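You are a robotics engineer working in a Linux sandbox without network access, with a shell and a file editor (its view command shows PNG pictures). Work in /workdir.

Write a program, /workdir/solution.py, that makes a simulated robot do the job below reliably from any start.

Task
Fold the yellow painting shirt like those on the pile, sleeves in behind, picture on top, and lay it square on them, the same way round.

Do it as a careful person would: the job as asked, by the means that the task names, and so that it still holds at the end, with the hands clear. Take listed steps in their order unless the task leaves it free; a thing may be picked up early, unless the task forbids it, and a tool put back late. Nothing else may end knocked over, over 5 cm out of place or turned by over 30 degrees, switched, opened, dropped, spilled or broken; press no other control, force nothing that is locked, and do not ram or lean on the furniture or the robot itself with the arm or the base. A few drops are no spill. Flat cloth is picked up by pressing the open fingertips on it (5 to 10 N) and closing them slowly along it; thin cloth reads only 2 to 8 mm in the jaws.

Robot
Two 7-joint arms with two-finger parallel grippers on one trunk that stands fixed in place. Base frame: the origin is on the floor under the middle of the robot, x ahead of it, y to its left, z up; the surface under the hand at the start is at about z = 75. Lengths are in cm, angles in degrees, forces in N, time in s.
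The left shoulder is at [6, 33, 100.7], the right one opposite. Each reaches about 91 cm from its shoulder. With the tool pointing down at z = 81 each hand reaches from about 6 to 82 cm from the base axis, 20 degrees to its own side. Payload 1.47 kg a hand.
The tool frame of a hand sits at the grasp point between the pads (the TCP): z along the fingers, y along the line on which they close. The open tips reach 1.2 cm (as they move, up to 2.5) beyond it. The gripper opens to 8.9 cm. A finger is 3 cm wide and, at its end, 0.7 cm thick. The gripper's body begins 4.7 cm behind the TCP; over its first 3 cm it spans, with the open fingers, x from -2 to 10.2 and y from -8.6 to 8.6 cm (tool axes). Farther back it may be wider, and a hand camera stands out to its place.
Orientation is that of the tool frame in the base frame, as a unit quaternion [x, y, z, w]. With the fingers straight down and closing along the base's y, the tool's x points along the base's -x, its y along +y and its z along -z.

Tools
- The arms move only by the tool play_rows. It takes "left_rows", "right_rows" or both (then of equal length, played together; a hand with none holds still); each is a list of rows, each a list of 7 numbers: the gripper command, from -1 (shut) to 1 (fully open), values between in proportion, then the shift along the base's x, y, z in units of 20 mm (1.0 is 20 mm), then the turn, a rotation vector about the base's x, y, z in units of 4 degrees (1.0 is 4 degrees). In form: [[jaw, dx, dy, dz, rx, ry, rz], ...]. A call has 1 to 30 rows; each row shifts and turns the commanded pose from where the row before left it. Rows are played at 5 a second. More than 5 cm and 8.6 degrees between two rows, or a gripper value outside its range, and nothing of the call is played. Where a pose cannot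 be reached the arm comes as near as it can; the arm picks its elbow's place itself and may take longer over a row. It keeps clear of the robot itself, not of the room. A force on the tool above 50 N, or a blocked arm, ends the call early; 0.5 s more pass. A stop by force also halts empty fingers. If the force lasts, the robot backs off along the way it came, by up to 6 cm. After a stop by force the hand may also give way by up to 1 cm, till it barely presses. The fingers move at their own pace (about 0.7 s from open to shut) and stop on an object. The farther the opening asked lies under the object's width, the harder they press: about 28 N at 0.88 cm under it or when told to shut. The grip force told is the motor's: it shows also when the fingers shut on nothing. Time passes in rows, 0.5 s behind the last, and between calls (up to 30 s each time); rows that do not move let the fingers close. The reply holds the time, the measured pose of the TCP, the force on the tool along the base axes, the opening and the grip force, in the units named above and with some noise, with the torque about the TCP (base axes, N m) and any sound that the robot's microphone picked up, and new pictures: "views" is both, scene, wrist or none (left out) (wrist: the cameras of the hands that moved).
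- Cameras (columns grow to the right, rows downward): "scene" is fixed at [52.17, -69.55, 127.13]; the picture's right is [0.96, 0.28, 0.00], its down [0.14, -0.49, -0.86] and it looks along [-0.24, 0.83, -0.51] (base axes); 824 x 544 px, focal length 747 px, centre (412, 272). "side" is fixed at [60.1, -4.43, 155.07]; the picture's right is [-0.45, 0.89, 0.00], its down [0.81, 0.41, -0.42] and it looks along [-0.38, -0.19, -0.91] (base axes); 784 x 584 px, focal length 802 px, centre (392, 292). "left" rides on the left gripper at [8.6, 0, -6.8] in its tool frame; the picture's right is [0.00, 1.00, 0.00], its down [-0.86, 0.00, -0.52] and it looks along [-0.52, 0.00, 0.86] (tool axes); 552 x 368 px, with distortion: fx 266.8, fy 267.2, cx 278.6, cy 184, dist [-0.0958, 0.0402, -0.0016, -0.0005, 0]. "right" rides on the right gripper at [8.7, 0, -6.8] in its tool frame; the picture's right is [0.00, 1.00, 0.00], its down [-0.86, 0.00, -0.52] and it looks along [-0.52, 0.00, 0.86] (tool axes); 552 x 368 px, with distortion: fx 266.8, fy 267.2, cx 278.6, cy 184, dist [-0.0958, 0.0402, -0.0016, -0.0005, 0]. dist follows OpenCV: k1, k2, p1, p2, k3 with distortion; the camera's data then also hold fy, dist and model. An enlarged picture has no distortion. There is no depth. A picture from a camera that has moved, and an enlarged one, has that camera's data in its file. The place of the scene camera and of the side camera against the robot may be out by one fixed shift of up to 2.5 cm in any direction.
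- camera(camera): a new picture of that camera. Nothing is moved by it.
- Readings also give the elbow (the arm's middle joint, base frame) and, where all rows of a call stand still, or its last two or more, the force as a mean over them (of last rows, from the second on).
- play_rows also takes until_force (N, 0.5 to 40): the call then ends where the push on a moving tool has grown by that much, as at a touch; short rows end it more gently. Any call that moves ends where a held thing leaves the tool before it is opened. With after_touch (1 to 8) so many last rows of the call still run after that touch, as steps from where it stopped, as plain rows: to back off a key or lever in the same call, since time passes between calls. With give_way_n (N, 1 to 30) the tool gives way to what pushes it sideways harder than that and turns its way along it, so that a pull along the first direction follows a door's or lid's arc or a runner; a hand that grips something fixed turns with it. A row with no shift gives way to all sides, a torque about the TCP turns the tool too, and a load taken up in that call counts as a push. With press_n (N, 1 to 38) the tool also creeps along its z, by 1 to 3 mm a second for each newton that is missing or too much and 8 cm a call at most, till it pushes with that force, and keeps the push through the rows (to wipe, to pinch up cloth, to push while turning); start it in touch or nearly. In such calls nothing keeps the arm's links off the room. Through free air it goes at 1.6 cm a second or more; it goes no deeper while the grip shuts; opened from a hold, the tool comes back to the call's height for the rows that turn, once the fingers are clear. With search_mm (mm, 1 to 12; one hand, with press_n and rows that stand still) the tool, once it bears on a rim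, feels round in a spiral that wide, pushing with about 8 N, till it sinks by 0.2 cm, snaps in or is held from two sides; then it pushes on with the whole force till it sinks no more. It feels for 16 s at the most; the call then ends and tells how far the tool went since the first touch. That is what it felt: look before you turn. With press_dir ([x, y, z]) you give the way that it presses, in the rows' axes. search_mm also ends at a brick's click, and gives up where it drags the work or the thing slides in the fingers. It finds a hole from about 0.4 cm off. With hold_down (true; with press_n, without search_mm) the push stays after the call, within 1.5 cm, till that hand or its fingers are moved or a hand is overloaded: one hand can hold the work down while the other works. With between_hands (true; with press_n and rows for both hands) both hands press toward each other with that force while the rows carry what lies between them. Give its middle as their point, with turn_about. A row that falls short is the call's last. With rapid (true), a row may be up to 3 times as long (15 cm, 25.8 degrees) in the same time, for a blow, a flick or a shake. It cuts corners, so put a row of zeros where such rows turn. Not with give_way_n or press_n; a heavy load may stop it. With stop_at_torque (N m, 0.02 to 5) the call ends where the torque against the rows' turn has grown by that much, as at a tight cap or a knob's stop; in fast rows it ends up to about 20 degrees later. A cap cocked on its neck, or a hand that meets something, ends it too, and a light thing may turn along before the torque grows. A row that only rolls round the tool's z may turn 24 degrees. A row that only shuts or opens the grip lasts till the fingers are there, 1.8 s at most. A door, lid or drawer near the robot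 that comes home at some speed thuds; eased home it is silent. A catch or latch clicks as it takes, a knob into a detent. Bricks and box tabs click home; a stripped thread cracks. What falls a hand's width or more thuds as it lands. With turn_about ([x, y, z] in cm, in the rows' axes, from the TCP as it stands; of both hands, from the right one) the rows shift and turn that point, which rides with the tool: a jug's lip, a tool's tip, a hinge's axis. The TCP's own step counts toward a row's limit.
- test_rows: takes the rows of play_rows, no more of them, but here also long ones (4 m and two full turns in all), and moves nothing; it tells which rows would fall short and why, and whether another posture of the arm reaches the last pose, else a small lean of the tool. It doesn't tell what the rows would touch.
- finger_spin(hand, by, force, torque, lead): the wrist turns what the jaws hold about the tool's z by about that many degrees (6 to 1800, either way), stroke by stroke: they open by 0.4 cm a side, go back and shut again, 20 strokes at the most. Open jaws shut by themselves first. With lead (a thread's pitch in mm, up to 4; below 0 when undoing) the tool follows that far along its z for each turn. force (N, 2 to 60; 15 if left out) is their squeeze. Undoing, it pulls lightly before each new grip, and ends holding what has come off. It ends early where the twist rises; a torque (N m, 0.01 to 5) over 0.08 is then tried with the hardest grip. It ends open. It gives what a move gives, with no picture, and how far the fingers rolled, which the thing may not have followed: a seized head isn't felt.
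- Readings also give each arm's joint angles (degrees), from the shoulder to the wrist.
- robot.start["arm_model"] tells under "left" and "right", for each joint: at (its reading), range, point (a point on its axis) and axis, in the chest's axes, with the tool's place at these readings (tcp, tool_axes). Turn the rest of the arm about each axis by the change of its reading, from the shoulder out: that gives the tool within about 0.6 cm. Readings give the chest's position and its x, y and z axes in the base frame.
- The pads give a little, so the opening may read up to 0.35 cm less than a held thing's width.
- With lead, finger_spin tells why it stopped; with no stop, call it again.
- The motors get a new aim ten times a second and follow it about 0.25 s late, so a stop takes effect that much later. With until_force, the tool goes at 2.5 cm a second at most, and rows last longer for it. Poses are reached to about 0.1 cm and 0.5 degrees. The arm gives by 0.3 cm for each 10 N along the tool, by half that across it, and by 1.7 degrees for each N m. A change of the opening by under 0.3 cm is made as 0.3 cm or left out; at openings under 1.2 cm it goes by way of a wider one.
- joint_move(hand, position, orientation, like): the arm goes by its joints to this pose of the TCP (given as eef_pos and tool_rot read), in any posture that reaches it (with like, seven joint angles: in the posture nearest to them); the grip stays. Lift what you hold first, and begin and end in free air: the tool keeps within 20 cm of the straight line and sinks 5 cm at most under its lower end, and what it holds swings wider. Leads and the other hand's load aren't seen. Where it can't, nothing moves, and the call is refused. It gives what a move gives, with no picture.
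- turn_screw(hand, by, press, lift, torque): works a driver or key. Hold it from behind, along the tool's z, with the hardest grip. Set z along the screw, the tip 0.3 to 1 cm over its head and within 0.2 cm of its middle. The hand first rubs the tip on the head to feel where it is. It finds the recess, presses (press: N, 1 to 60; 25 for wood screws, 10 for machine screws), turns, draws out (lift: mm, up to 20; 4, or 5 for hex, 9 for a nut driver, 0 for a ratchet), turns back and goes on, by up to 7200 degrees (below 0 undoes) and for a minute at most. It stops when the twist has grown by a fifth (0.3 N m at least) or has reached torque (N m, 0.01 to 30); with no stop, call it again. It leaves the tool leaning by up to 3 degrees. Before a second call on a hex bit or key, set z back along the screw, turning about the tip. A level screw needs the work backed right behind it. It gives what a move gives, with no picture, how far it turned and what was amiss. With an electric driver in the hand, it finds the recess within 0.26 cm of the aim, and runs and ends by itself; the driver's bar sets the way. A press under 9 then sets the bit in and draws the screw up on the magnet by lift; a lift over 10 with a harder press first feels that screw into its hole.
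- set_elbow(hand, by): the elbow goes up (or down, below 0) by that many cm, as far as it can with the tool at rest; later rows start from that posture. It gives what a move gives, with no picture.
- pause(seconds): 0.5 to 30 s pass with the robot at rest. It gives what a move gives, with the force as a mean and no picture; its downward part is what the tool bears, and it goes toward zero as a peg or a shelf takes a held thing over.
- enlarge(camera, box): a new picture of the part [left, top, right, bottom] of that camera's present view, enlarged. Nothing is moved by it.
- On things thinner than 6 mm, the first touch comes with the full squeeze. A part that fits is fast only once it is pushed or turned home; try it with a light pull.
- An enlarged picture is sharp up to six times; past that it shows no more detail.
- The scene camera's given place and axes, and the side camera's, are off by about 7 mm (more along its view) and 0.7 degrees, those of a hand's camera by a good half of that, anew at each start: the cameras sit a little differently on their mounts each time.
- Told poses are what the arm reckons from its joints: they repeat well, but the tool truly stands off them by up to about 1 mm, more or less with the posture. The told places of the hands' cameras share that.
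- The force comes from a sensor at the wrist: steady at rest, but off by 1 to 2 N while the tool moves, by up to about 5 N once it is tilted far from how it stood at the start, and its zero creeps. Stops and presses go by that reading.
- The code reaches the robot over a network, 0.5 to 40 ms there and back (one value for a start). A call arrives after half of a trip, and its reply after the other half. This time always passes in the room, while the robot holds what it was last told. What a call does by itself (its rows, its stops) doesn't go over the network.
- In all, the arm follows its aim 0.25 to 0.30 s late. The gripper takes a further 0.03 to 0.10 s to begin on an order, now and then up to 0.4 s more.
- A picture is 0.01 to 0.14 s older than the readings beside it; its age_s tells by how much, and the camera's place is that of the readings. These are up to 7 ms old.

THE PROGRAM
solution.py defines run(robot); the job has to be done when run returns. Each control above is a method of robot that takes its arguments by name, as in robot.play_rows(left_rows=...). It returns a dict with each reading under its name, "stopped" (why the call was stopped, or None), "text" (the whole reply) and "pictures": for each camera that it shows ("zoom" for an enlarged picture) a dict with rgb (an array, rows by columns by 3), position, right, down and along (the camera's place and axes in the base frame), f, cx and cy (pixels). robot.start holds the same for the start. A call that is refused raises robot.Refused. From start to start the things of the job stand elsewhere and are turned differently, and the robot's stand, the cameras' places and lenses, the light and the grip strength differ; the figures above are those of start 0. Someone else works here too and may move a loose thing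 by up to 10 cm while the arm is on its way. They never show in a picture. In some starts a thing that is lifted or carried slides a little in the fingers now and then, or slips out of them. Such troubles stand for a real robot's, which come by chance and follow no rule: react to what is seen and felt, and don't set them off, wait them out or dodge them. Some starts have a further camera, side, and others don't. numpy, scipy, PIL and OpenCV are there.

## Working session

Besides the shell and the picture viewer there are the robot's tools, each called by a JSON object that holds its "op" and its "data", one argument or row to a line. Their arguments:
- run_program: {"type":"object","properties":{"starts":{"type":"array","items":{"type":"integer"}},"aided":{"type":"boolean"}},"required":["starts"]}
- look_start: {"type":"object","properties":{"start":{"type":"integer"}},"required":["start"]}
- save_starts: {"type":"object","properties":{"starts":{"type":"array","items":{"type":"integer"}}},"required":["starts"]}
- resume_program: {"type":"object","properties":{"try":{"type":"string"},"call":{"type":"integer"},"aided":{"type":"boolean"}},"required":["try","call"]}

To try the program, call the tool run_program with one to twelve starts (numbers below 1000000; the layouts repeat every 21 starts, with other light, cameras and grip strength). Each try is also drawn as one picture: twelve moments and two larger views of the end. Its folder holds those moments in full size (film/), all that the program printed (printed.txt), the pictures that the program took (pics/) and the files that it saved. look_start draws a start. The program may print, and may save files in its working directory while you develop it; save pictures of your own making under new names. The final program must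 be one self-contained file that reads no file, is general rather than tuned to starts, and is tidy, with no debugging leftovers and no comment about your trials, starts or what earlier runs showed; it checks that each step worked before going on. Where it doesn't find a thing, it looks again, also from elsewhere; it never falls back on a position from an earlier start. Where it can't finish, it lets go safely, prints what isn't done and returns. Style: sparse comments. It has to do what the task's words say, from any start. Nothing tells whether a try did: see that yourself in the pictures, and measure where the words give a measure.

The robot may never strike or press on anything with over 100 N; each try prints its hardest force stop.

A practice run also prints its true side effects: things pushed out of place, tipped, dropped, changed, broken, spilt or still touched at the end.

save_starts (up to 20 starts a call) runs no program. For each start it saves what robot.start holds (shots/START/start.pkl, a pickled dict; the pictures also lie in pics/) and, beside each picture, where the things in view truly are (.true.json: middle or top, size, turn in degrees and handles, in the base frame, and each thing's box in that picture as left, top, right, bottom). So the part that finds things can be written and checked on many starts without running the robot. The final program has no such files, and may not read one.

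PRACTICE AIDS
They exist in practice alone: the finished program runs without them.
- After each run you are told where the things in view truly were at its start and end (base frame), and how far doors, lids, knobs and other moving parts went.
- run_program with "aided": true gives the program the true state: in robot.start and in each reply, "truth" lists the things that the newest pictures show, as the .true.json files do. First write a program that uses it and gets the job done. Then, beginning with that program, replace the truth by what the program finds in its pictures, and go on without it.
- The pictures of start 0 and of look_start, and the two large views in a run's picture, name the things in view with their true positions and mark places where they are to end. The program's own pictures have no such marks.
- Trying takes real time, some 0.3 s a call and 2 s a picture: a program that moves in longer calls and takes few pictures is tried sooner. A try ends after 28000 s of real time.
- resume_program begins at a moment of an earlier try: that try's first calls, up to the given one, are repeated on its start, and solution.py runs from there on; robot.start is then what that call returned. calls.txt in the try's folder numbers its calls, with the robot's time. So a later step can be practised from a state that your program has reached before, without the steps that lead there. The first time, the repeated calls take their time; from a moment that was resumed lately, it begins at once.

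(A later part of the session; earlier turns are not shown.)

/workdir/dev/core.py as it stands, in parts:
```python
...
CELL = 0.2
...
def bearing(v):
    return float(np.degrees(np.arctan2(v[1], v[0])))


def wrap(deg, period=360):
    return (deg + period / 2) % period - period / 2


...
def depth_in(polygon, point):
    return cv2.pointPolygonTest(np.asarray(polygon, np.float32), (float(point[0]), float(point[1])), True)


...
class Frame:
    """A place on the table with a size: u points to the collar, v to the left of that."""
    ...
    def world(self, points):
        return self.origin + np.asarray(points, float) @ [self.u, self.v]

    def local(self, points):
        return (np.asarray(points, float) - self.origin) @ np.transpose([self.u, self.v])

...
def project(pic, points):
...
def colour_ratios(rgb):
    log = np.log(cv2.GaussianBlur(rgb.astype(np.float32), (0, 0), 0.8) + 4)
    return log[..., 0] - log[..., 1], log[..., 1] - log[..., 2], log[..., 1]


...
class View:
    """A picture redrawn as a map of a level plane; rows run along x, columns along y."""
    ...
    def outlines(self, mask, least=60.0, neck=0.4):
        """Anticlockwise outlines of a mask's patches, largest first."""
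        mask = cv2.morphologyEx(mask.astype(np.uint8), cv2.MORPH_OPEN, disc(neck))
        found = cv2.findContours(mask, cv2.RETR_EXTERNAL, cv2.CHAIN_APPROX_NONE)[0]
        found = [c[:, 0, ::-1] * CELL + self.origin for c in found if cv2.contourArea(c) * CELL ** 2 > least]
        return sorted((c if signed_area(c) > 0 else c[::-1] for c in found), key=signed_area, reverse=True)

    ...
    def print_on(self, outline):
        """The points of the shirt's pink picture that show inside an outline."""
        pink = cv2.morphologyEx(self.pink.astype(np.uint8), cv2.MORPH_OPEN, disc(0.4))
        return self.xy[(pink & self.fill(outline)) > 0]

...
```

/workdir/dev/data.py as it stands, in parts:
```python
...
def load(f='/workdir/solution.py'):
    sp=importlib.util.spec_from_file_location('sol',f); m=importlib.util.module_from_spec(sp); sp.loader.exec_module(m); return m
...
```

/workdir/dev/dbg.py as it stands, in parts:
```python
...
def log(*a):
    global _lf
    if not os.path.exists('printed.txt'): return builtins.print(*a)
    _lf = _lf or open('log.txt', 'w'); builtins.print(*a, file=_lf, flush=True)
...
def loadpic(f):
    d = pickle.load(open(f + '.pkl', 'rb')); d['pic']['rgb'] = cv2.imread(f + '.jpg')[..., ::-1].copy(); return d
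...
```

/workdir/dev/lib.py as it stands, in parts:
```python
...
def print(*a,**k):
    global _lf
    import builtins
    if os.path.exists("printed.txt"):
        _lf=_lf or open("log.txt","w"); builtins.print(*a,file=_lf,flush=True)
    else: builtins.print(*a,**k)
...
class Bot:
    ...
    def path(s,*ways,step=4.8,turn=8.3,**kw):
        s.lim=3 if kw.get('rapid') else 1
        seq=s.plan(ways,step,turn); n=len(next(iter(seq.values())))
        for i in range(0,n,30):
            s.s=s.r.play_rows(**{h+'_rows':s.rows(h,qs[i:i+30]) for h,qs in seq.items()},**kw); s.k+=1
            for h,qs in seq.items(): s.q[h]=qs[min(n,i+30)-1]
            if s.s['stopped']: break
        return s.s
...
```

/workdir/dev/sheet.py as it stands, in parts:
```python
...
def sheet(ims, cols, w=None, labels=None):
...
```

View /workdir/pics/a.png

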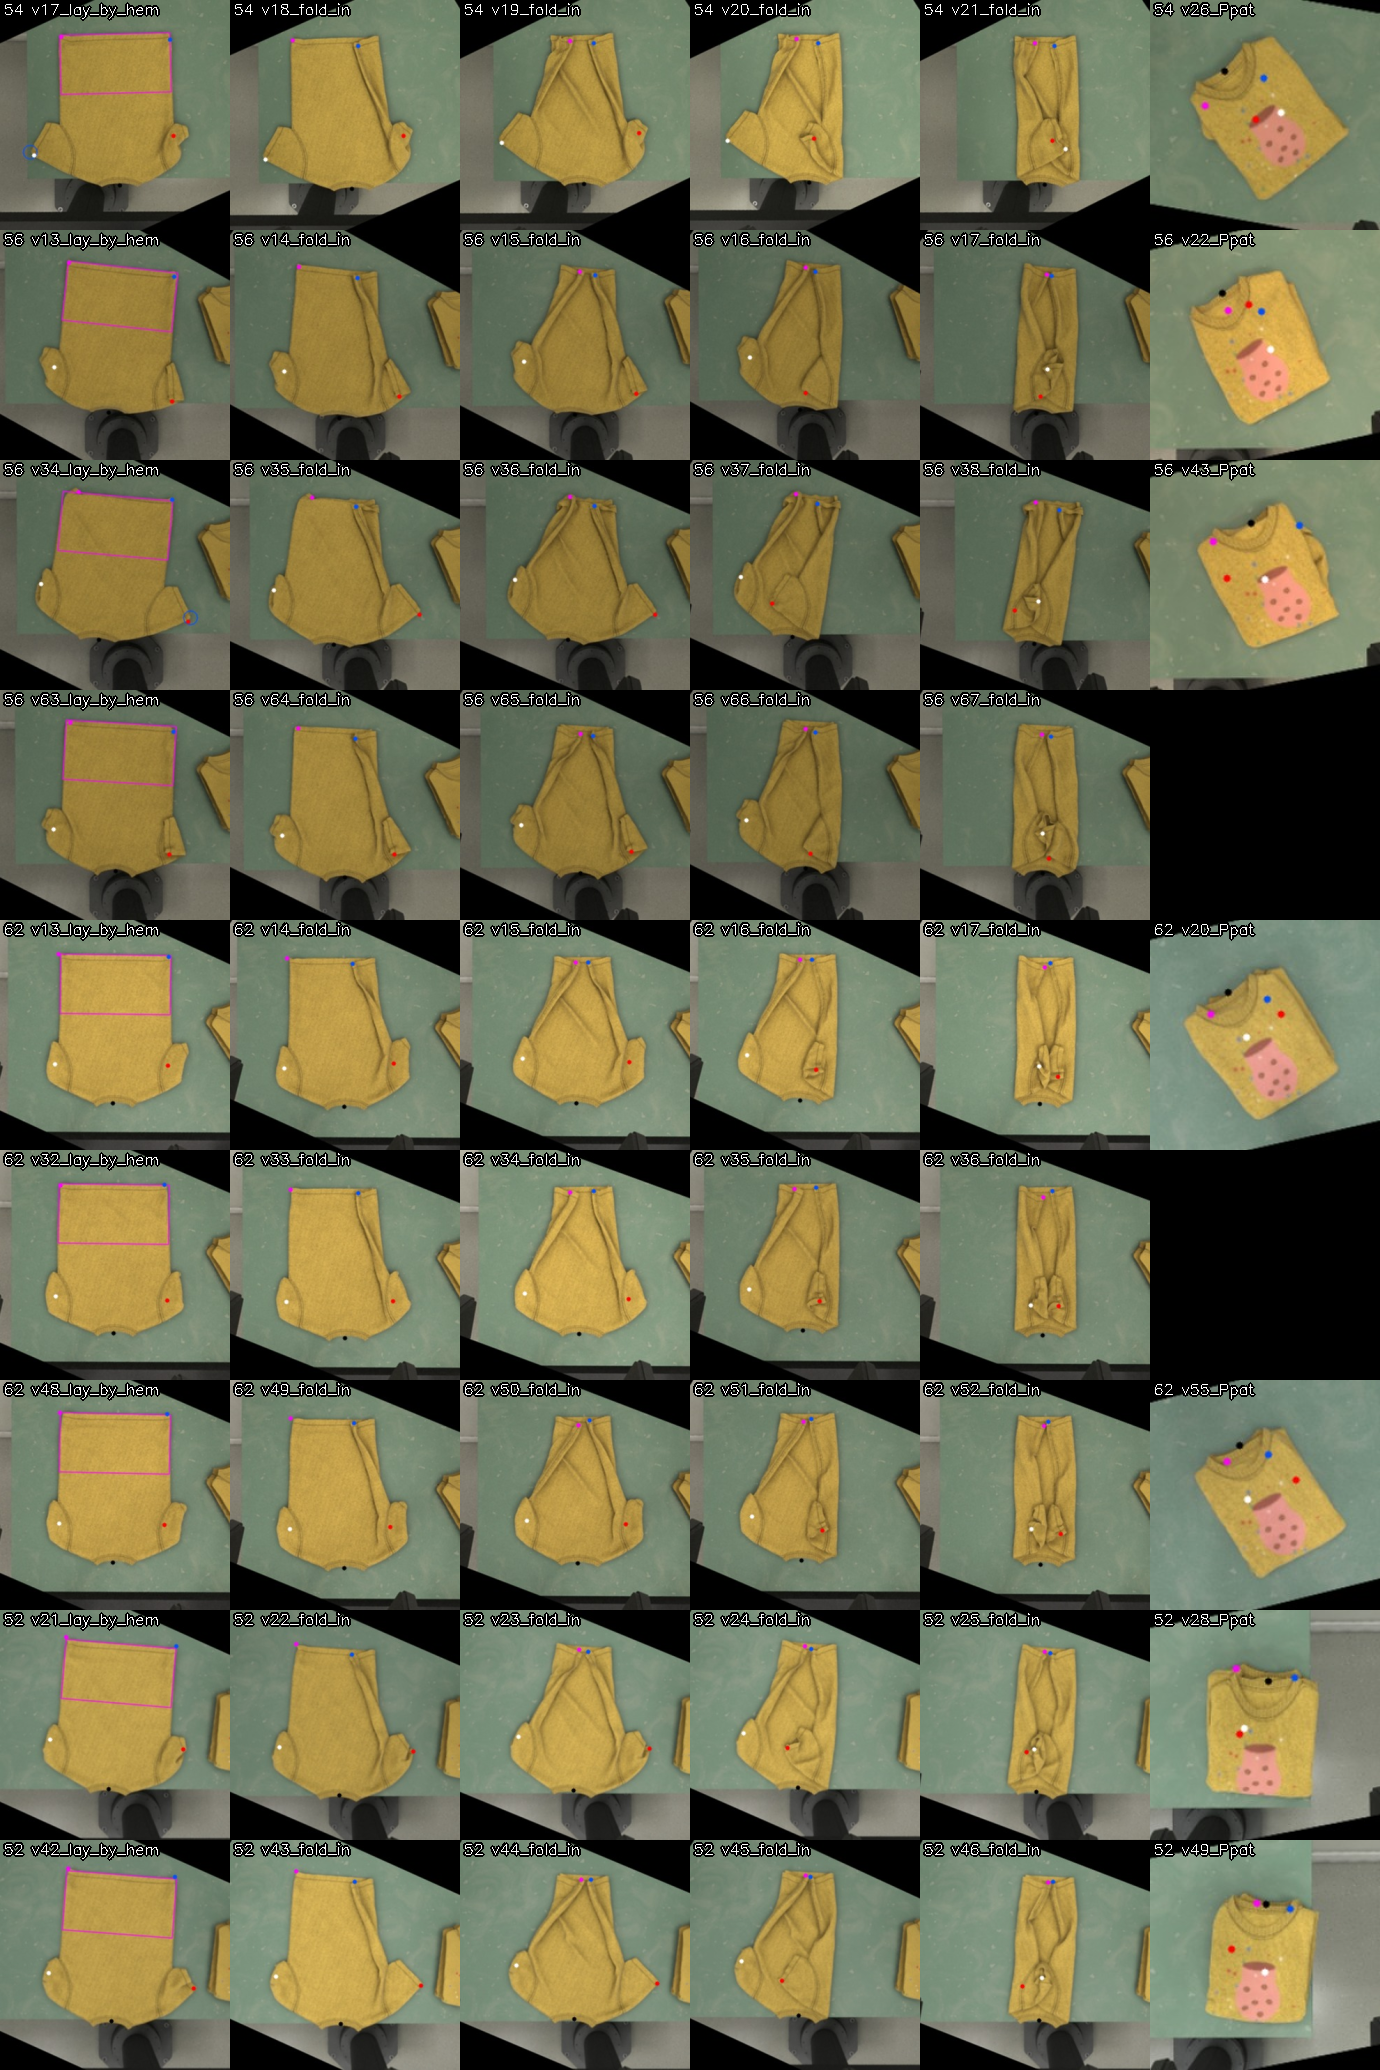

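```bash
cd /workdir; cat dev/tru.py; cat dev/sheet.py; ls runs/051_start56 | head -30; grep -n 'LOOK.*P' runs/051_start56/log.txt | cut -c1-60 | head -20
```

```text
import sys,glob,re,pickle,numpy as np
np.set_printoptions(precision=1,suppress=True,linewidth=220,floatmode='fixed')
def loc(P,c,a):
    a=np.radians(a); return (np.array(P)[...,:2]-c[:2])@np.array([[np.cos(a),-np.sin(a)],[np.sin(a),np.cos(a)]])
for run in sys.argv[1:]:
  for d in sorted(glob.glob(f'/workdir/runs/{run}_start*')):
    call=None;pk=None
    for l in open(d+'/log.txt'):
        if l.startswith('LOOK'): call=int(l.split()[3])
        if l.startswith('<< find_folded'):
            m=re.search(r'F\(\[(.*?)\],(.*?),\[(.*?)\]',l); t=[t for t in pickle.load(open(f'{d}/p{call:03d}.pkl','rb'))['truth'] if t['name'].startswith('yel')][0]
            c=np.array(m[1].split(),float); a=float(m[2]); sz=np.array(m[3].split(),float); C=loc(t['corners'],c,a)
            pk=f"pk {sz} rear {np.sort(C[:,0])[:2]+sz[0]/2} n{loc(t['neck'],c,a)} hem{loc(t['own_corners'][:2],c,a).ravel()} h{t['top_z']-75:.1f}"
        if l.startswith('<< inspect'):
            T=pickle.load(open(f'{d}/p{call:03d}.pkl','rb'))['truth']; t=[t for t in T if t['name'].startswith('yel')][0]; P=[t for t in T if t['name'].startswith('fol')]
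            if not P: print(d[-2:],'no pile'); continue
            p=max(P,key=lambda t:t['centre'][2]); c=np.array(p['centre']); a=p['yaw']+90
            C=loc(t['corners'],c,a); C=C[np.argsort(np.arctan2(C[:,1],C[:,0]))]
            print(d.split('start')[-1],l.split()[2],pk,'| rear',C[[0,3],0]+11.45,'R',C[[0,1],1]+9.45,'L',C[[3,2],1]-9.45,'n',loc(t['neck'],c,a),'hem',loc(t['own_corners'][:2],c,a).ravel(),f"h{t['top_z']-79.2:.1f}")
import cv2, numpy as np, sys
def sheet(ims, cols, w=None, labels=None):
    if w is None: w=ims[0].shape[1]
    h=int(max(im.shape[0]*w/im.shape[1] for im in ims))
    rows=(len(ims)+cols-1)//cols
    out=np.zeros((rows*h,cols*w,3),np.uint8)
    for i,im in enumerate(ims):
        if im.ndim==2: im=cv2.cvtColor(im,cv2.COLOR_GRAY2BGR)
        hh=int(im.shape[0]*w/im.shape[1])
        im=cv2.resize(im,(w,hh),interpolation=cv2.INTER_AREA)
        if labels: 
            cv2.putText(im,str(labels[i]),(3,14),0,0.5,(0,0,0),3);cv2.putText(im,str(labels[i]),(3,14),0,0.5,(255,255,255),1)
        out[i//cols*h:i//cols*h+hh,i%cols*w:i%cols*w+w]=im
    return out
if __name__=='__main__':
    out,cols,w=sys.argv[1],int(sys.argv[2]),int(sys.argv[3])
    fs=sys.argv[4:]
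    cv2.imwrite(out,sheet([cv2.imread(f) for f in fs],cols,w,[f.split('/')[-1][:-4] for f in fs]))
calls.txt
film
film.png
log.txt
p002.jpg
p002.pkl
p003.jpg
p003.pkl
p006.jpg
p006.pkl
p011.jpg
p011.pkl
p013.jpg
p013.pkl
p022.jpg
p022.pkl
p029.jpg
p029.pkl
p038.jpg
p038.pkl
p046.jpg
p046.pkl
p055.jpg
p055.pkl
p064.jpg
p064.pkl
p073.jpg
p073.pkl
p088.jpg
p088.pkl
6:LOOK v01_Pstart call 6 corners=[[54.5,-6.9,78.1],[69.8,-12
13:LOOK v02_Pstart call 11 corners=[[54.5,-6.9,78.1],[69.8,-
209:LOOK v19_Pfold_hem_over call 149 corners=[[37.3,-4.6,75.
218:LOOK v20_Ppush call 155 corners=[[37.3,-4.6,75.6],[57.2,
249:LOOK v22_Ppat call 179 corners=[[45.8,-19.3,80.9],[53.7,
281:LOOK v24_Pheap call 201 corners=[[50.9,19.4,76.3],[50.3,
291:LOOK v25_Ppush call 207 corners=[[50.9,19.4,76.3],[50.3,
467:LOOK v40_Pfold_hem_over call 332 corners=[[38.7,4.9,75.6
476:LOOK v41_Ppush call 338 corners=[[38.7,4.9,75.6],[57.9,1
507:LOOK v43_Ppat call 362 corners=[[47.2,-21.0,79.9],[52.6,
539:LOOK v45_Pheap call 384 corners=[[44.8,13.9,77.2],[49.7,
549:LOOK v46_Ppush call 390 corners=[[44.8,13.9,77.2],[49.7,
```

```bash
cd /workdir; cat > dev/neck.py <<'E'
import sys,glob,re,pickle; sys.path.insert(0,'/workdir/dev')
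from sheet import *
ns={}; exec(open('/workdir/dev/core.py').read()+open('/workdir/dev/job.py').read()+open('/workdir/dev/dbg.py').read(),ns); globals().update({k:v for k,v in ns.items() if not k.startswith('__')})
def fr(m): return Frame(np.array(m[1].split(),float),float(m[2]),np.array(m[3].split(),float))
def aligned(pic,F,z,half=15,c=0.1):
    s=np.arange(-half,half,c); u,v=np.meshgrid(-s,-s,indexing='ij'); P=F.world(np.stack([u,v],-1))
    uv=project(pic,np.dstack([P,np.full(u.shape,z)])).astype(np.float32)
    return cv2.remap(pic['rgb'],uv[...,0],uv[...,1],cv2.INTER_CUBIC)
def cases(runs):
  for run in runs:
    for d in sorted(glob.glob(f'/workdir/runs/{run}_start*')):
        for l in open(d+'/log.txt'):
            if l.startswith('LOOK'): call=int(l.split()[3])
            if l.startswith(('<< measure_pile True','<< inspect')):
                F=fr(re.search(r'F\(\[(.*?)\],(.*?),\[(.*?)\]',l)); D=loadpic(f'{d}/p{call:03d}'); where,level=pickle.load(open(f'{d}/w{call:03d}.pkl','rb'))
                yield d.split('start')[-1],l.split()[1],l.split()[2],F,D,where,level
def axis(p):
    w,V=np.linalg.eigh(np.cov(p.T)); return wrap(bearing(V[:,1]),180)
if __name__=='__main__':
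  ims=[];L=[]
  for s,kind,score,F,D,where,level in cases(sys.argv[1:]):
    v=View(D['pic'],where,level); o=[o for o in v.outlines(v.cloth) if depth_in(o,F.origin)>0][0]; p=F.local(v.print_on(o)); 
    if kind=='measure_pile': p0=p; a0=axis(p); ims.append(aligned(D['pic'],F,79.2)[...,::-1]); L.append(s); continue
    t=[t for t in D['truth'] if t['name'].startswith('yel')][0]; n=F.local(t['neck'][:2]); a=axis(p); q=F.local(o); mid=(q[:,1].max()+q[:,1].min())/2
    est=p.mean(0)[1]-p0.mean(0)[1]+15*np.radians(a-a0)
    print(s,score,f'a0 {a0:.1f} a {a:.1f} print {p.mean(0)-p0.mean(0)} p0 {p0.mean(0)} est {est:.1f} true {n} mid {mid:.1f}')
    im=aligned(D['pic'],F,82)[...,::-1].copy(); cv2.circle(im,(int((15-n[1])*10),int((15-n[0])*10)),3,(0,0,0),-1); ims.append(im); L.append(f'{s} {score} {est:.1f}/{n[1]:.1f}')
  cv2.imwrite('/workdir/pics/a.png',sheet(ims[-30:],6,240,L[-30:]))
E
python3 dev/neck.py 049 051
```

```text
26 0.53 a0 -0.8 a 2.9 print [-0.2  1.3] p0 [-5.6  0.1] est 2.3 true [9.6 0.9] mid 0.5
28 0.55 a0 -0.8 a 4.4 print [-0.5  0.6] p0 [-5.9  0.2] est 1.9 true [9.4 1.1] mid 0.8
30 0.88 a0 0.7 a -0.9 print [2.2 0.1] p0 [-5.6  0. ] est -0.4 true [11.1 -0.1] mid 0.1
30 1.25 a0 0.7 a -1.2 print [3.1 0.5] p0 [-5.6  0. ] est -0.0 true [11.8  0.8] mid -0.0
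32 0.55 a0 -0.2 a 3.0 print [ 0.3 -1.2] p0 [-5.8  0. ] est -0.4 true [10.2 -1.6] mid 0.0
34 0.85 a0 0.2 a -2.1 print [-0.  -0.4] p0 [-5.6  0.1] est -1.0 true [ 9.  -0.7] mid -0.4
34 1.05 a0 0.2 a 2.8 print [ 0.4 -1.3] p0 [-5.6  0.1] est -0.6 true [10.4 -0.6] mid -0.2
36 0.48 a0 -0.9 a 3.3 print [ 0.2 -1.2] p0 [-5.8  0.1] est -0.1 true [ 8.7 -0.5] mid -0.5
38 0.34 a0 -1.0 a -1.2 print [0.9 0.1] p0 [-5.7  0.2] est 0.1 true [10.1 -0.2] mid -0.2
39 0.86 a0 -1.5 a -8.8 print [0.3 0.1] p0 [-5.8  0.2] est -1.8 true [10.6 -1.1] mid -0.2
40 1.27 a0 0.2 a 3.8 print [0.2 3.1] p0 [-5.7  0. ] est 4.0 true [10.4  3.3] mid 1.2
40 1.37 a0 0.2 a -2.5 print [-1.4 -1.1] p0 [-5.7  0. ] est -1.8 true [ 9.7 -0.4] mid -0.8
42 1.22 a0 -0.4 a -0.9 print [ 3.  -2.1] p0 [-5.7  0.1] est -2.2 true [11.7 -2.4] mid -0.8
44 0.56 a0 -0.5 a -1.4 print [0.4 0.6] p0 [-5.7  0.1] est 0.4 true [10.   0.5] mid 0.0
58 0.28 a0 0.8 a -0.4 print [-0.5 -0.3] p0 [-5.6 -0.1] est -0.6 true [ 9.  -0.9] mid -0.4
43 0.43 a0 -1.1 a -6.0 print [0.8 0.2] p0 [-5.8  0.2] est -1.1 true [10.5  0.5] mid -0.4
45 0.84 a0 -0.1 a 4.0 print [ 0.  -0.3] p0 [-5.8  0.1] est 0.8 true [9.2 0.1] mid 0.3
45 0.82 a0 -0.1 a 2.7 print [ 2.1 -1.3] p0 [-5.8  0.1] est -0.6 true [11.2 -0.8] mid -0.6
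46 0.38 a0 -0.7 a -3.8 print [-0.9  0. ] p0 [-5.7  0.2] est -0.8 true [ 8.5 -0.6] mid 0.0
48 0.69 a0 -1.2 a -7.5 print [ 1.5 -1.7] p0 [-5.8  0.2] est -3.4 true [10.7 -1.5] mid -1.2
50 0.88 a0 -0.8 a 1.5 print [2.2 0.9] p0 [-5.7  0.2] est 1.5 true [11.7  1.4] mid -0.1
50 0.45 a0 -0.8 a -4.8 print [-0.3 -0.7] p0 [-5.7  0.2] est -1.7 true [ 9.1 -1.2] mid -0.7
51 0.21 a0 1.1 a 6.9 print [ 0.1 -0.2] p0 [-5.7 -0.1] est 1.3 true [9.2 1. ] mid 0.3
52 0.98 a0 -1.0 a 0.2 print [-2.5 -0.1] p0 [-5.6  0.3] est 0.2 true [7.5 0.2] mid 0.7
52 0.35 a0 -1.0 a 4.6 print [-0.9  0.2] p0 [-5.6  0.3] est 1.7 true [8.8 0.7] mid 0.4
54 0.70 a0 1.1 a -0.7 print [1.2 0.5] p0 [-5.8 -0. ] est -0.0 true [10.3  1. ] mid 0.2
55 0.53 a0 0.5 a -11.0 print [-1.3 -0.5] p0 [-5.6  0.1] est -3.5 true [ 8.5 -2.4] mid -0.2
56 0.76 a0 0.0 a 6.2 print [1.5 2. ] p0 [-5.7  0.1] est 3.6 true [11.1  3.5] mid 0.9
56 0.86 a0 0.0 a 3.5 print [ 0.5 -1.4] p0 [-5.7  0.1] est -0.5 true [ 9.  -1.8] mid -1.1
61 0.51 a0 -0.4 a 3.0 print [-1.2  0.9] p0 [-5.7  0.1] est 1.8 true [8.7 2.3] mid 0.5
62 0.84 a0 -0.3 a -3.0 print [-0.1  2.1] p0 [-5.8  0.2] est 1.4 true [9.6 1.6] mid 1.2
62 0.38 a0 -0.3 a -0.4 print [-0.1  0.2] p0 [-5.8  0.2] est 0.2 true [ 9.6 -0.6] mid -0.2
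```

View /workdir/pics/a.png

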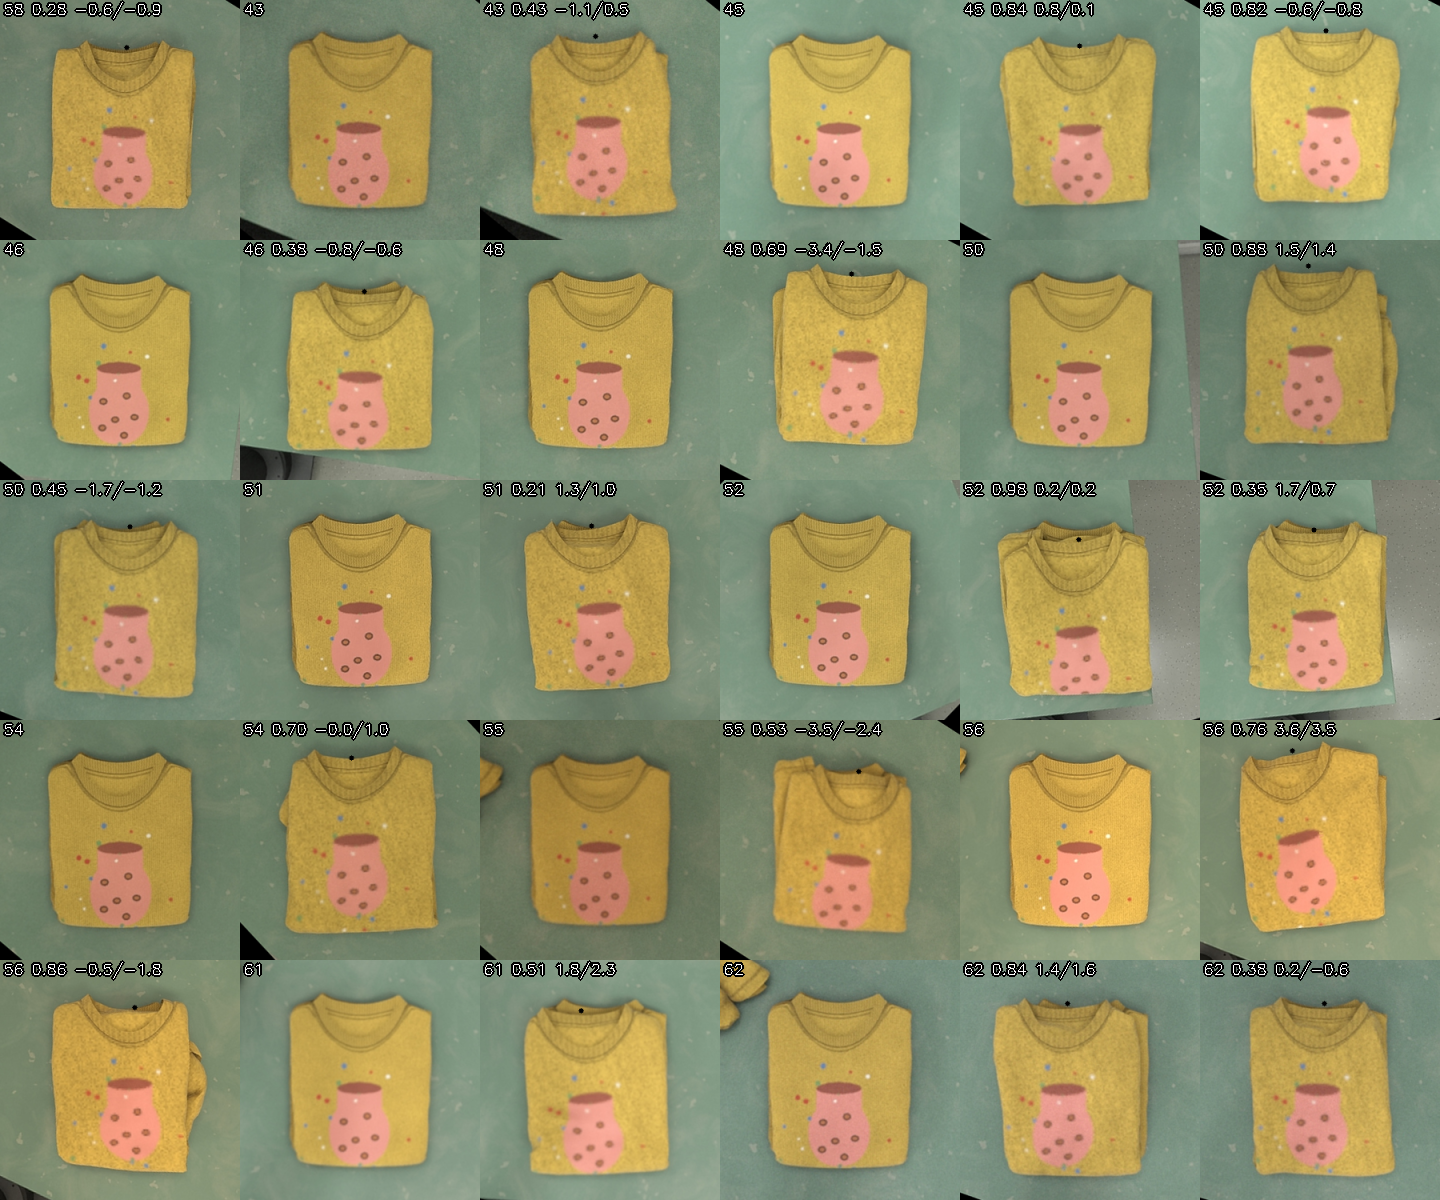

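```bash
cd /workdir; cat > dev/neck2.py <<'E'
import sys; sys.path.insert(0,'/workdir/dev')
from neck import *
def seams(pic,F,z,u0,u1,hv):
    u,v=np.meshgrid(np.arange(u0,u1,CELL),np.arange(-hv,hv,CELL),indexing='ij')
    uv=project(pic,np.dstack([F.world(np.stack([u,v],-1)),np.full(u.shape,z)])).astype(np.float32)
    light=cv2.remap(colour_ratios(pic['rgb'])[2],uv[...,0],uv[...,1],cv2.INTER_LINEAR)
    return np.clip(cv2.GaussianBlur(light,(0,0),1.2)-cv2.GaussianBlur(light,(0,0),4),-.06,.06)
E=[]
for s,kind,score,F,D,where,level in cases(sys.argv[1:]):
    if kind=='measure_pile': T=seams(D['pic'],F,79.2,4,9,5.6); continue
    t=[t for t in D['truth'] if t['name'].startswith('yel')][0]; n=F.local(t['neck'][:2])
    S=seams(D['pic'],F,81.5,0,13,9.6); R=cv2.matchTemplate(S,T,cv2.TM_CCOEFF_NORMED); i=np.unravel_index(R.argmax(),R.shape); sh=np.array(i)*CELL-4
    print(s,score,f'{R.max():.2f}',sh,n-[9.5,0]); E.append(sh-n)
print(np.mean(E,0),np.std(E,0).round(2).tolist())
E
python3 dev/neck2.py 049 051
```

```text
26 0.53 0.52 [-0.6  1.8] [0.1 0.9]
28 0.55 0.65 [-0.4  1.2] [-0.1  1.1]
30 0.88 0.57 [1.8 0. ] [ 1.6 -0.1]
30 1.25 0.68 [2.8 0.8] [2.3 0.8]
32 0.55 0.58 [ 0.4 -1.6] [ 0.7 -1.6]
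34 0.85 0.57 [-0.4 -1. ] [-0.5 -0.7]
34 1.05 0.68 [ 0.4 -0.8] [ 0.9 -0.6]
36 0.48 0.52 [1.2 0.6] [-0.8 -0.5]
38 0.34 0.65 [1.  0.2] [ 0.6 -0.2]
39 0.86 0.67 [ 0.2 -1.2] [ 1.1 -1.1]
40 1.27 0.49 [-0.2  3.4] [0.9 3.3]
40 1.37 0.52 [-1.6 -1. ] [ 0.2 -0.4]
42 1.22 0.71 [ 2.6 -2.4] [ 2.2 -2.4]
44 0.56 0.56 [1.6 1. ] [0.5 0.5]
58 0.28 0.49 [-0.4 -0.8] [-0.5 -0.9]
43 0.43 0.49 [2.  1.2] [1.  0.5]
45 0.84 0.74 [0. 0.] [-0.3  0.1]
45 0.82 0.75 [ 1.8 -1.2] [ 1.7 -0.8]
46 0.38 0.73 [-1.  -0.8] [-1.  -0.6]
48 0.69 0.54 [ 2.8 -1.6] [ 1.2 -1.5]
50 0.88 0.60 [1.8 1.4] [2.2 1.4]
50 0.45 0.53 [ 1.  -0.2] [-0.4 -1.2]
51 0.21 0.53 [-0.4  1. ] [-0.3  1. ]
52 0.98 0.54 [-2.8  0.6] [-2.   0.2]
52 0.35 0.66 [-1.2  1.2] [-0.7  0.7]
54 0.70 0.61 [1.  0.6] [0.8 1. ]
55 0.53 0.64 [-1.4 -2.4] [-1.  -2.4]
56 0.76 0.57 [1.2 4. ] [1.6 3.5]
56 0.86 0.69 [ 0.6 -1.2] [-0.5 -1.8]
61 0.51 0.71 [-1.4  1.8] [-0.8  2.3]
62 0.84 0.49 [1.4 2.8] [0.1 1.6]
62 0.38 0.50 [ 1.2 -1.4] [ 0.1 -0.6]
[-9.4  0.1] [0.85, 0.49]
```

```bash
cd /workdir; cat > dev/miss.py <<'E'
import sys,glob,re,collections,numpy as np
S=collections.defaultdict(list)
for run in sys.argv[1:]:
  for d in sorted(glob.glob(f'/workdir/runs/{run}_start*')):
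    L=open(d+'/log.txt').read().split('\n'); ctx=None
    for i,l in enumerate(L):
        if l.startswith('>>') and l.split()[1] in 'hang_out lay_by_sleeves lay_by_hem fold_in fold_hem_over transfer clear_pile'.split(): ctx=l.split()[1]
        if l.startswith('>> pinch'):
            P={m[0][0]:np.array(m[1].split(),float) for m in re.findall(r'(left|right):\{p:\[.*?\],az:.*?,lean:\[(.*?)\]',l)}
            seg=[]
            for m in L[i+1:]:
                if not m.startswith('#') or m.split()[1] not in('fly','pinch','park','_by_joints'): break
                if ' pinch ' in m: seg.append(m)
            if len(seg)<2: continue
            for h,lean in P.items():
                w=re.search(r'\|'+h+r' .*? w=([\d.]+)',seg[1]); t=np.linalg.norm(lean)
                if not w: continue
                S[ctx,'0' if t<4 else '<16' if t<16 else '<23' if t<23 else '>23'].append(float(w[1]))
                if float(w[1])<.08: print(d[-11:],ctx,h,lean,[re.search(r'\|'+h+r' .*? w=([\d.]+)',s)[1] for s in seg if '|'+h in s])
for k in sorted(S): w=np.array(S[k]); print(k,len(w),'miss',(w<.08).sum(),'thin',((w>=.08)&(w<.2)).sum(),'med',np.median(w))
E
python3 dev/miss.py 048 049 050 051
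```

```text
049_start39 fold_hem_over r [-0. -0.] ['4.8', '0.0']
049_start42 lay_by_sleeves l [ 0. -0.] ['5.04', '0.0']
049_start42 lay_by_hem r [ 0. -0.] ['4.76', '0.04']
051_start56 fold_hem_over r [11.7 26.5] ['4.82', '0.0', '4.79', '4.79', '0.22']
051_start56 fold_hem_over l [  3.9 -35.8] ['4.79', '0.0', '4.79', '4.79', '0.29']
051_start62 fold_hem_over r [ 0.5 21. ] ['4.79', '0.0', '4.75', '4.75', '0.0', '4.83']
('clear_pile', '0') 14 miss 0 thin 0 med 0.81
('clear_pile', '<16') 3 miss 0 thin 0 med 0.8
('fold_hem_over', '0') 40 miss 1 thin 2 med 0.36
('fold_hem_over', '<16') 28 miss 0 thin 1 med 0.385
('fold_hem_over', '<23') 15 miss 1 thin 0 med 0.35
('fold_hem_over', '>23') 19 miss 2 thin 1 med 0.35
('fold_in', '0') 192 miss 0 thin 0 med 0.36
('fold_in', '<16') 25 miss 0 thin 0 med 0.36
('fold_in', '<23') 5 miss 0 thin 0 med 0.36
('hang_out', '0') 330 miss 0 thin 2 med 0.35
('hang_out', '<16') 9 miss 0 thin 0 med 0.36
('hang_out', '<23') 1 miss 0 thin 0 med 0.39
('hang_out', '>23') 2 miss 0 thin 0 med 0.42000000000000004
('lay_by_hem', '0') 671 miss 1 thin 0 med 0.36
('lay_by_hem', '<16') 125 miss 0 thin 0 med 0.36
('lay_by_hem', '<23') 13 miss 0 thin 0 med 0.33
('lay_by_hem', '>23') 7 miss 0 thin 0 med 0.29
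('lay_by_sleeves', '0') 105 miss 1 thin 0 med 0.29
('lay_by_sleeves', '<16') 11 miss 0 thin 0 med 0.33
('transfer', '0') 65 miss 0 thin 0 med 0.76
('transfer', '<16') 33 miss 0 thin 0 med 0.77
```

```bash
cd /workdir; cat > dev/ret.py <<'E'
import sys; sys.path.insert(0,'/workdir/dev')
from neck import *
ims=[];L=[]
for run in sys.argv[1:]:
  for d in sorted(glob.glob(f'/workdir/runs/{run}_start*')):
    txt=open(d+'/log.txt').read()
    if '>> return_pile' not in txt: continue
    a,b=txt.split('>> return_pile'); calls=[int(re.findall(r'LOOK \S+ call (\d+)',a)[-1])]+[int(x) for x in re.findall(r'LOOK \S+ call (\d+)',b)]
    if len(calls)<2: continue
    for c in calls[:1]+calls[-1:]:
        D=loadpic(f'{d}/p{c:03d}'); T=D['truth']; t=[t for t in T if t['name'].startswith('yel')][0]; P=[t for t in T if t['name'].startswith('fol')]
        if not P: continue
        p=max(P,key=lambda t:t['centre'][2]); F=Frame(p['centre'][:2],p['yaw']+90); C=F.local(np.array(t['corners'])[:,:2]); C=C[np.argsort(np.arctan2(C[:,1],C[:,0]))]
        print(d.split('start')[-1],len(calls)-1,C.ravel(),F.local(t['neck'][:2]),round(t['top_z']-79.2,1), [(F.local(q['centre'][:2]),q['yaw']-p['yaw']) for q in P if q is not p])
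        ims.append(aligned(D['pic'],F,81)[...,::-1]); L.append(d[-2:])
cv2.imwrite('/workdir/pics/a.png',sheet(ims,8,180,L))
E
python3 dev/ret.py 049 051
```

```text
26 1 [-11.2  -7.9   9.   -6.2   8.4   8.5 -11.    9. ] [9.  1.5] 3.8 [(array([1.1, 0.4]), -1.0)]
26 1 [-11.1  -8.1   9.2  -6.2   7.6   9.2 -11.1   8.8] [9.  1.6] 3.8 [(array([1.1, 0.5]), -1.0)]
32 1 [-9.2 -9.4 10.4 -8.1  8.9  9.6 -9.8  9.2] [11.  -1.1] 3.4 [(array([1.1, 0.6]), -2.0)]
32 1 [-9.2 -9.2 10.5 -8.   8.9  9.5 -9.8  9.2] [11.1 -1.1] 3.4 [(array([ 0.9, -0.1]), -2.0)]
36 1 [-11.2  -8.8   8.9  -9.8   8.3   9.  -11.6   8. ] [9.  0.1] 3.5 [(array([0.8, 0. ]), -1.0)]
36 1 [-11.2  -8.9   8.9 -10.    8.3   8.9 -11.6   7.9] [ 9.1 -0.1] 3.6 [(array([1. , 0.2]), -1.0)]
38 1 [ -9.5  -8.8   9.3  -9.1  10.1   8.2 -10.3   9.2] [10.5  0.3] 3.8 [(array([1.2, 0.8]), -1.0)]
38 1 [ -9.5  -8.8   9.1  -9.2  10.    8.1 -10.2   9.2] [10.5  0.2] 3.7 [(array([1.1, 0.4]), -1.0)]
44 1 [-10.8  -8.3   8.4  -9.1  10.    8.6 -10.3   9.8] [9.5 0.7] 3.2 [(array([ 0.7, -0.2]), -1.0)]
44 1 [-10.7  -8.4   8.5  -9.   10.    8.7 -10.3   9.9] [9.6 0.8] 3.2 [(array([1.1, 0.3]), -1.0)]
58 1 [-11.1  -8.6   8.5  -9.6   8.9   8.3 -11.6   8.7] [ 9.  -0.3] 3.3 [(array([ 0.4, -0.1]), -1.0)]
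58 1 [-11.6  -9.    8.4 -10.7   9.3   6.9 -11.1   8.3] [ 9.  -1.9] 3.2 [(array([0.9, 2.5]), 9.0)]
46 1 [-11.1  -8.9   8.   -8.7   8.5   8.3 -11.6   8.6] [ 8.7 -0.6] 3.5 [(array([1.1, 0.8]), 0.0)]
46 1 [-11.   -8.9   8.   -8.7   8.7   8.2 -11.5   8.7] [ 8.8 -0.6] 3.5 [(array([1. , 0.2]), -1.0)]
48 1 [-10.3  -9.2   9.7 -11.1  10.6   6.7 -10.3   7. ] [10.7 -2.1] 3.2 [(array([ 0.6, -0.2]), 0.0)]
48 1 [-10.4  -9.1   9.8 -11.1  10.7   6.7 -10.3   6.9] [10.8 -2.1] 3.2 [(array([ 0.8, -0.9]), -1.0)]
50 1 [-11.9  -9.4   8.9  -9.1   8.7   7.6 -10.6   8.4] [ 9.1 -1.3] 3.5 [(array([1.1, 0.5]), 0.0)]
50 1 [-12.2  -9.7   8.7  -9.9   8.8   6.8 -10.7   8.1] [ 9.1 -2.1] 3.6 [(array([1.2, 1.3]), 3.0)]
51 1 [-10.3  -8.1   9.   -8.7   8.1   9.7 -11.1   8.8] [9.3 1.2] 3.5 [(array([1.1, 0.3]), -1.0)]
51 1 [-10.3  -8.1   8.9  -8.8   8.2   9.6 -11.1   8.9] [9.5 1.1] 3.5 [(array([ 0.9, -0.3]), -2.0)]
52 1 [-10.5  -7.9   8.4  -7.5   9.9   6.8 -11.2   8.6] [8.8 1.3] 3.4 [(array([ 1.1, -0.4]), -3.0)]
52 1 [-10.7  -7.4   8.3  -7.3  10.    6.9 -11.2   9.1] [8.7 1.5] 3.4 [(array([ 0.8, -0.1]), -1.0)]
54 1 [-10.6 -10.1  10.2  -9.1   9.9   8.9 -11.1   9.1] [10.7  0.9] 3.1 [(array([ 0.6, -0.2]), -2.0)]
54 1 [-10.7 -10.1  10.3  -9.2   9.8   8.7 -11.    9.1] [10.8  0.7] 3.1 [(array([1.3, 0.7]), -2.0)]
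55 1 [-11.7  -8.6   7.1  -9.1  10.5   8.5 -10.8   8.6] [ 8.7 -1.7] 3.7 [(array([ 0.7, -0.1]), -1.0)]
55 1 [-11.6  -8.7   7.2  -9.1  10.6   8.5 -10.6   8.7] [ 8.7 -1.7] 3.7 [(array([ 0.7, -0.2]), -1.0)]
```

View /workdir/pics/a.png

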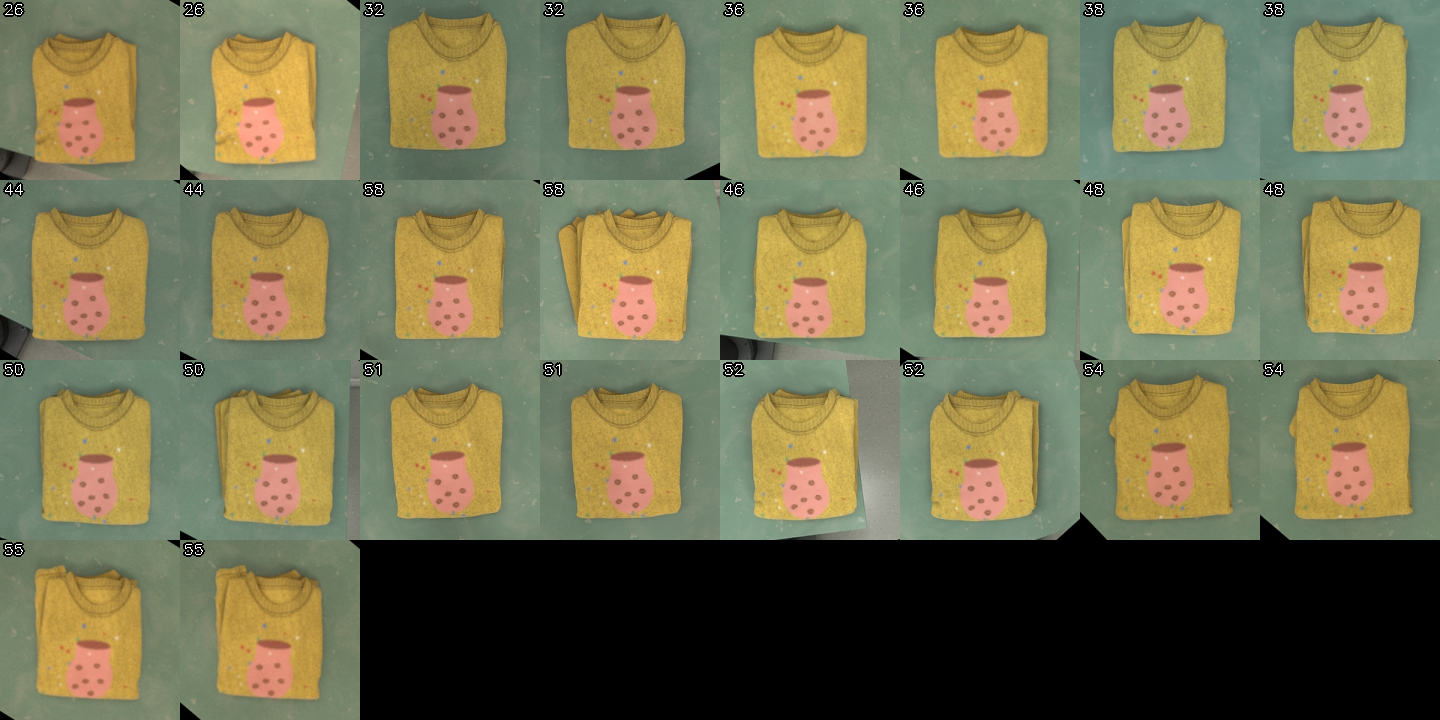

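```bash
cd /workdir; for d in runs/049_start58 runs/051_start50 runs/051_start48 runs/051_start54; do echo $d; sed -n '/>> return_pile/,$p' $d/log.txt | grep -v LOOK | cut -c1-210; done
```

```text
runs/049_start58
>> return_pile call 157 (2.50)
>> push call 157 ((-90,36,-60),2.50)
#158 fly t=332.0(+2.8,11r) R=913 |r [ 56.8 -17.   93. ] e=0.0 F[-0.3 -0.2  0.9] w=8.88 J[-6,13,32,111,-29,58,-85] 
#159 push t=333.2(+1.2,3r) R=914 |r [ 56.7 -17.   83. ] e=0.1 F[-0.7  0.2  0.6] w=8.88 J[-4,23,29,115,-40,48,-74] 
#160 push t=336.1(+2.9,6r) R=916 |r [ 56.7 -17.   77.1] e=0.1 F[-0.2 -0.1  0.7] w=8.88 J[-1,30,25,115,-47,42,-68] 
#161 push t=342.9(+6.8,30r) R=952 |r [ 73.4 -50.3  91.1] e=0.1 F[-0.4  0.   1.1] w=8.88 J[-21,50,16,55,-19,74,-71] 
>> find_pile call 161 (2.50)
#162 fly t=345.0(+2.1,6r) R=953 |r [ 63.2 -60.1 111.5] e=0.1 F[-0.4 -0.3  0.5] w=8.88 J[-31,14,7,83,-2,61,1] 
<< find_pile True F([ 69.2 -62.5],-14,[21.9 18.1]) [([69.7, -63.6, 78.1], -13.0), ([71.1, -61.4, 76.0], -4.0)]
>> push call 163 (None,2.50)
>> push call 163 (None,2.50)
>> push call 163 (None,2.50)
#164 park t=346.8(+1.8,5r) R=954 |r [ 38.  -45.  111.5] e=0.1 F[-0.3 -0.3  0.9] w=8.88 J[-31,-26,8,117,3,88,-4] 
runs/051_start50
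>> return_pile call 370 (2.50)
>> push call 370 ((-90,19,-20),2.50)
#371 fly t=806.4(+2.8,11r) R=1990 |r [ 42.6 -22.3  93. ] e=0.1 F[-0.3 -0.3  0.2] w=8.88 J[37,-13,-12,137,-23,60,-68] 
#372 push t=807.6(+1.2,3r) R=1991 |r [ 42.7 -22.3  83. ] e=0.1 F[ 0.3 -0.2 -0.2] w=8.88 J[36,-1,-12,143,-27,43,-62] 
#373 push t=810.5(+2.9,6r) R=1992 |r [ 42.6 -22.4  77.1] e=0.1 F[-0.3 -0.5 -0.3] w=8.88 J[35,9,-12,145,-31,32,-57] 
#374 push t=815.9(+5.4,20r) R=2009 |r [ 49.6 -40.5  91.1] e=0.1 F[-0.7 -0.3 -0.6] w=8.88 J[20,-1,-22,129,-22,54,-75] 
>> find_pile call 374 (2.50)
#375 fly t=818.3(+2.4,8r) R=2010 |r [ 43.8 -52.1 111.5] e=0.1 F[-0.1 -0.4  0.1] w=8.88 J[1,-30,-21,126,-15,61,12] 
<< find_pile True F([ 48.2 -54.9],0,[22.4 18.5]) [([49.3, -54.2, 78.1], 1.0), ([50.5, -52.9, 76.0], 4.0)]
#377 park t=819.3(+1.0,2r) R=2011 |r [ 38.  -45.  111.5] e=0.1 F[-0.7 -0.5 -0.6] w=8.88 J[4,-27,-18,117,-8,89,8] 
runs/051_start48
>> return_pile call 162 (2.50)
>> push call 162 ((-90,19,-36),2.50)
#163 fly t=352.0(+3.5,11r) R=986 |r [ 48.9 -18.8  93. ] e=0.1 F[-0.2  0.2 -0.3] w=8.87 J[82,-2,-55,126,-24,57,-80] 
#164 push t=353.3(+1.3,3r) R=987 |r [ 48.9 -18.8  83. ] e=0.0 F[-0.4  0.1 -0.2] w=8.87 J[78,14,-54,133,-10,37,-86] 
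#165 push t=357.0(+3.7,6r) R=988 |r [ 49.  -18.8  77.1] e=0.1 F[-0.5  0.  -0.2] w=8.87 J[70,24,-45,134,-3,28,-89] 
#166 push t=362.3(+5.3,20r) R=1013 |r [ 61.  -35.5  90.8] e=0.2 F[-0.6  0.1 -0.2] w=8.87 J[48,30,-52,101,6,61,-87] 
>> find_pile call 166 (2.50)
#167 fly t=365.1(+2.8,7r) R=1014 |r [ 54.1 -47.9 111.5] e=0.1 F[-0.4  0.2 -0.4] w=8.87 J[52,-25,-56,112,-28,63,20] 
<< find_pile True F([ 59.6 -50.9],-10,[22.8 18.8]) [([59.1, -49.2, 78.1], -9.0), ([59.8, -50.2, 76.0], -10.0)]
#169 park t=366.5(+1.4,3r) R=1016 |r [ 38.  -45.  111.5] e=0.1 F[-0.4 -0.2 -0.3] w=8.87 J[41,-39,-41,116,-24,95,25] 
runs/051_start54
>> return_pile call 218 (2.50)
>> push call 218 ((-90,25,-28),2.50)
#219 fly t=472.9(+3.2,13r) R=1368 |r [ 42.3 -29.4  93. ] e=0.1 F[-0.3  0.3  0.6] w=8.88 J[55,-29,-38,147,-42,58,-84] 
#220 push t=474.1(+1.2,3r) R=1369 |r [ 42.4 -29.4  83. ] e=0.1 F[-0.4  0.4  0.5] w=8.88 J[55,-12,-45,153,-45,36,-79] 
#221 push t=477.1(+3.0,6r) R=1370 |r [ 42.3 -29.5  77. ] e=0.0 F[-0.3  0.4  0.6] w=8.88 J[54,4,-46,154,-43,19,-78] 
#222 push t=482.4(+5.3,23r) R=1395 |r [ 58.2 -49.5  91. ] e=0.1 F[0.  0.5 0.4] w=8.88 J[22,17,-37,113,-9,47,-106] 
>> find_pile call 222 (2.50)
#223 fly t=484.8(+2.4,9r) R=1396 |r [ 55.6 -60.8 111.5] e=0.1 F[-0.5  0.4  0.3] w=8.88 J[19,1,-49,99,1,58,0] 
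<< find_pile True F([ 60.4 -63.3],15,[22.6 18.7]) [([60.0, -63.3, 78.1], 11.0), ([61.1, -62.4, 76.0], 9.0)]
#225 park t=486.2(+1.4,4r) R=1397 |r [ 38.  -45.1 111.4] e=0.1 F[0.  0.3 0. ] w=8.88 J[24,-32,-31,117,-16,91,16] 
```

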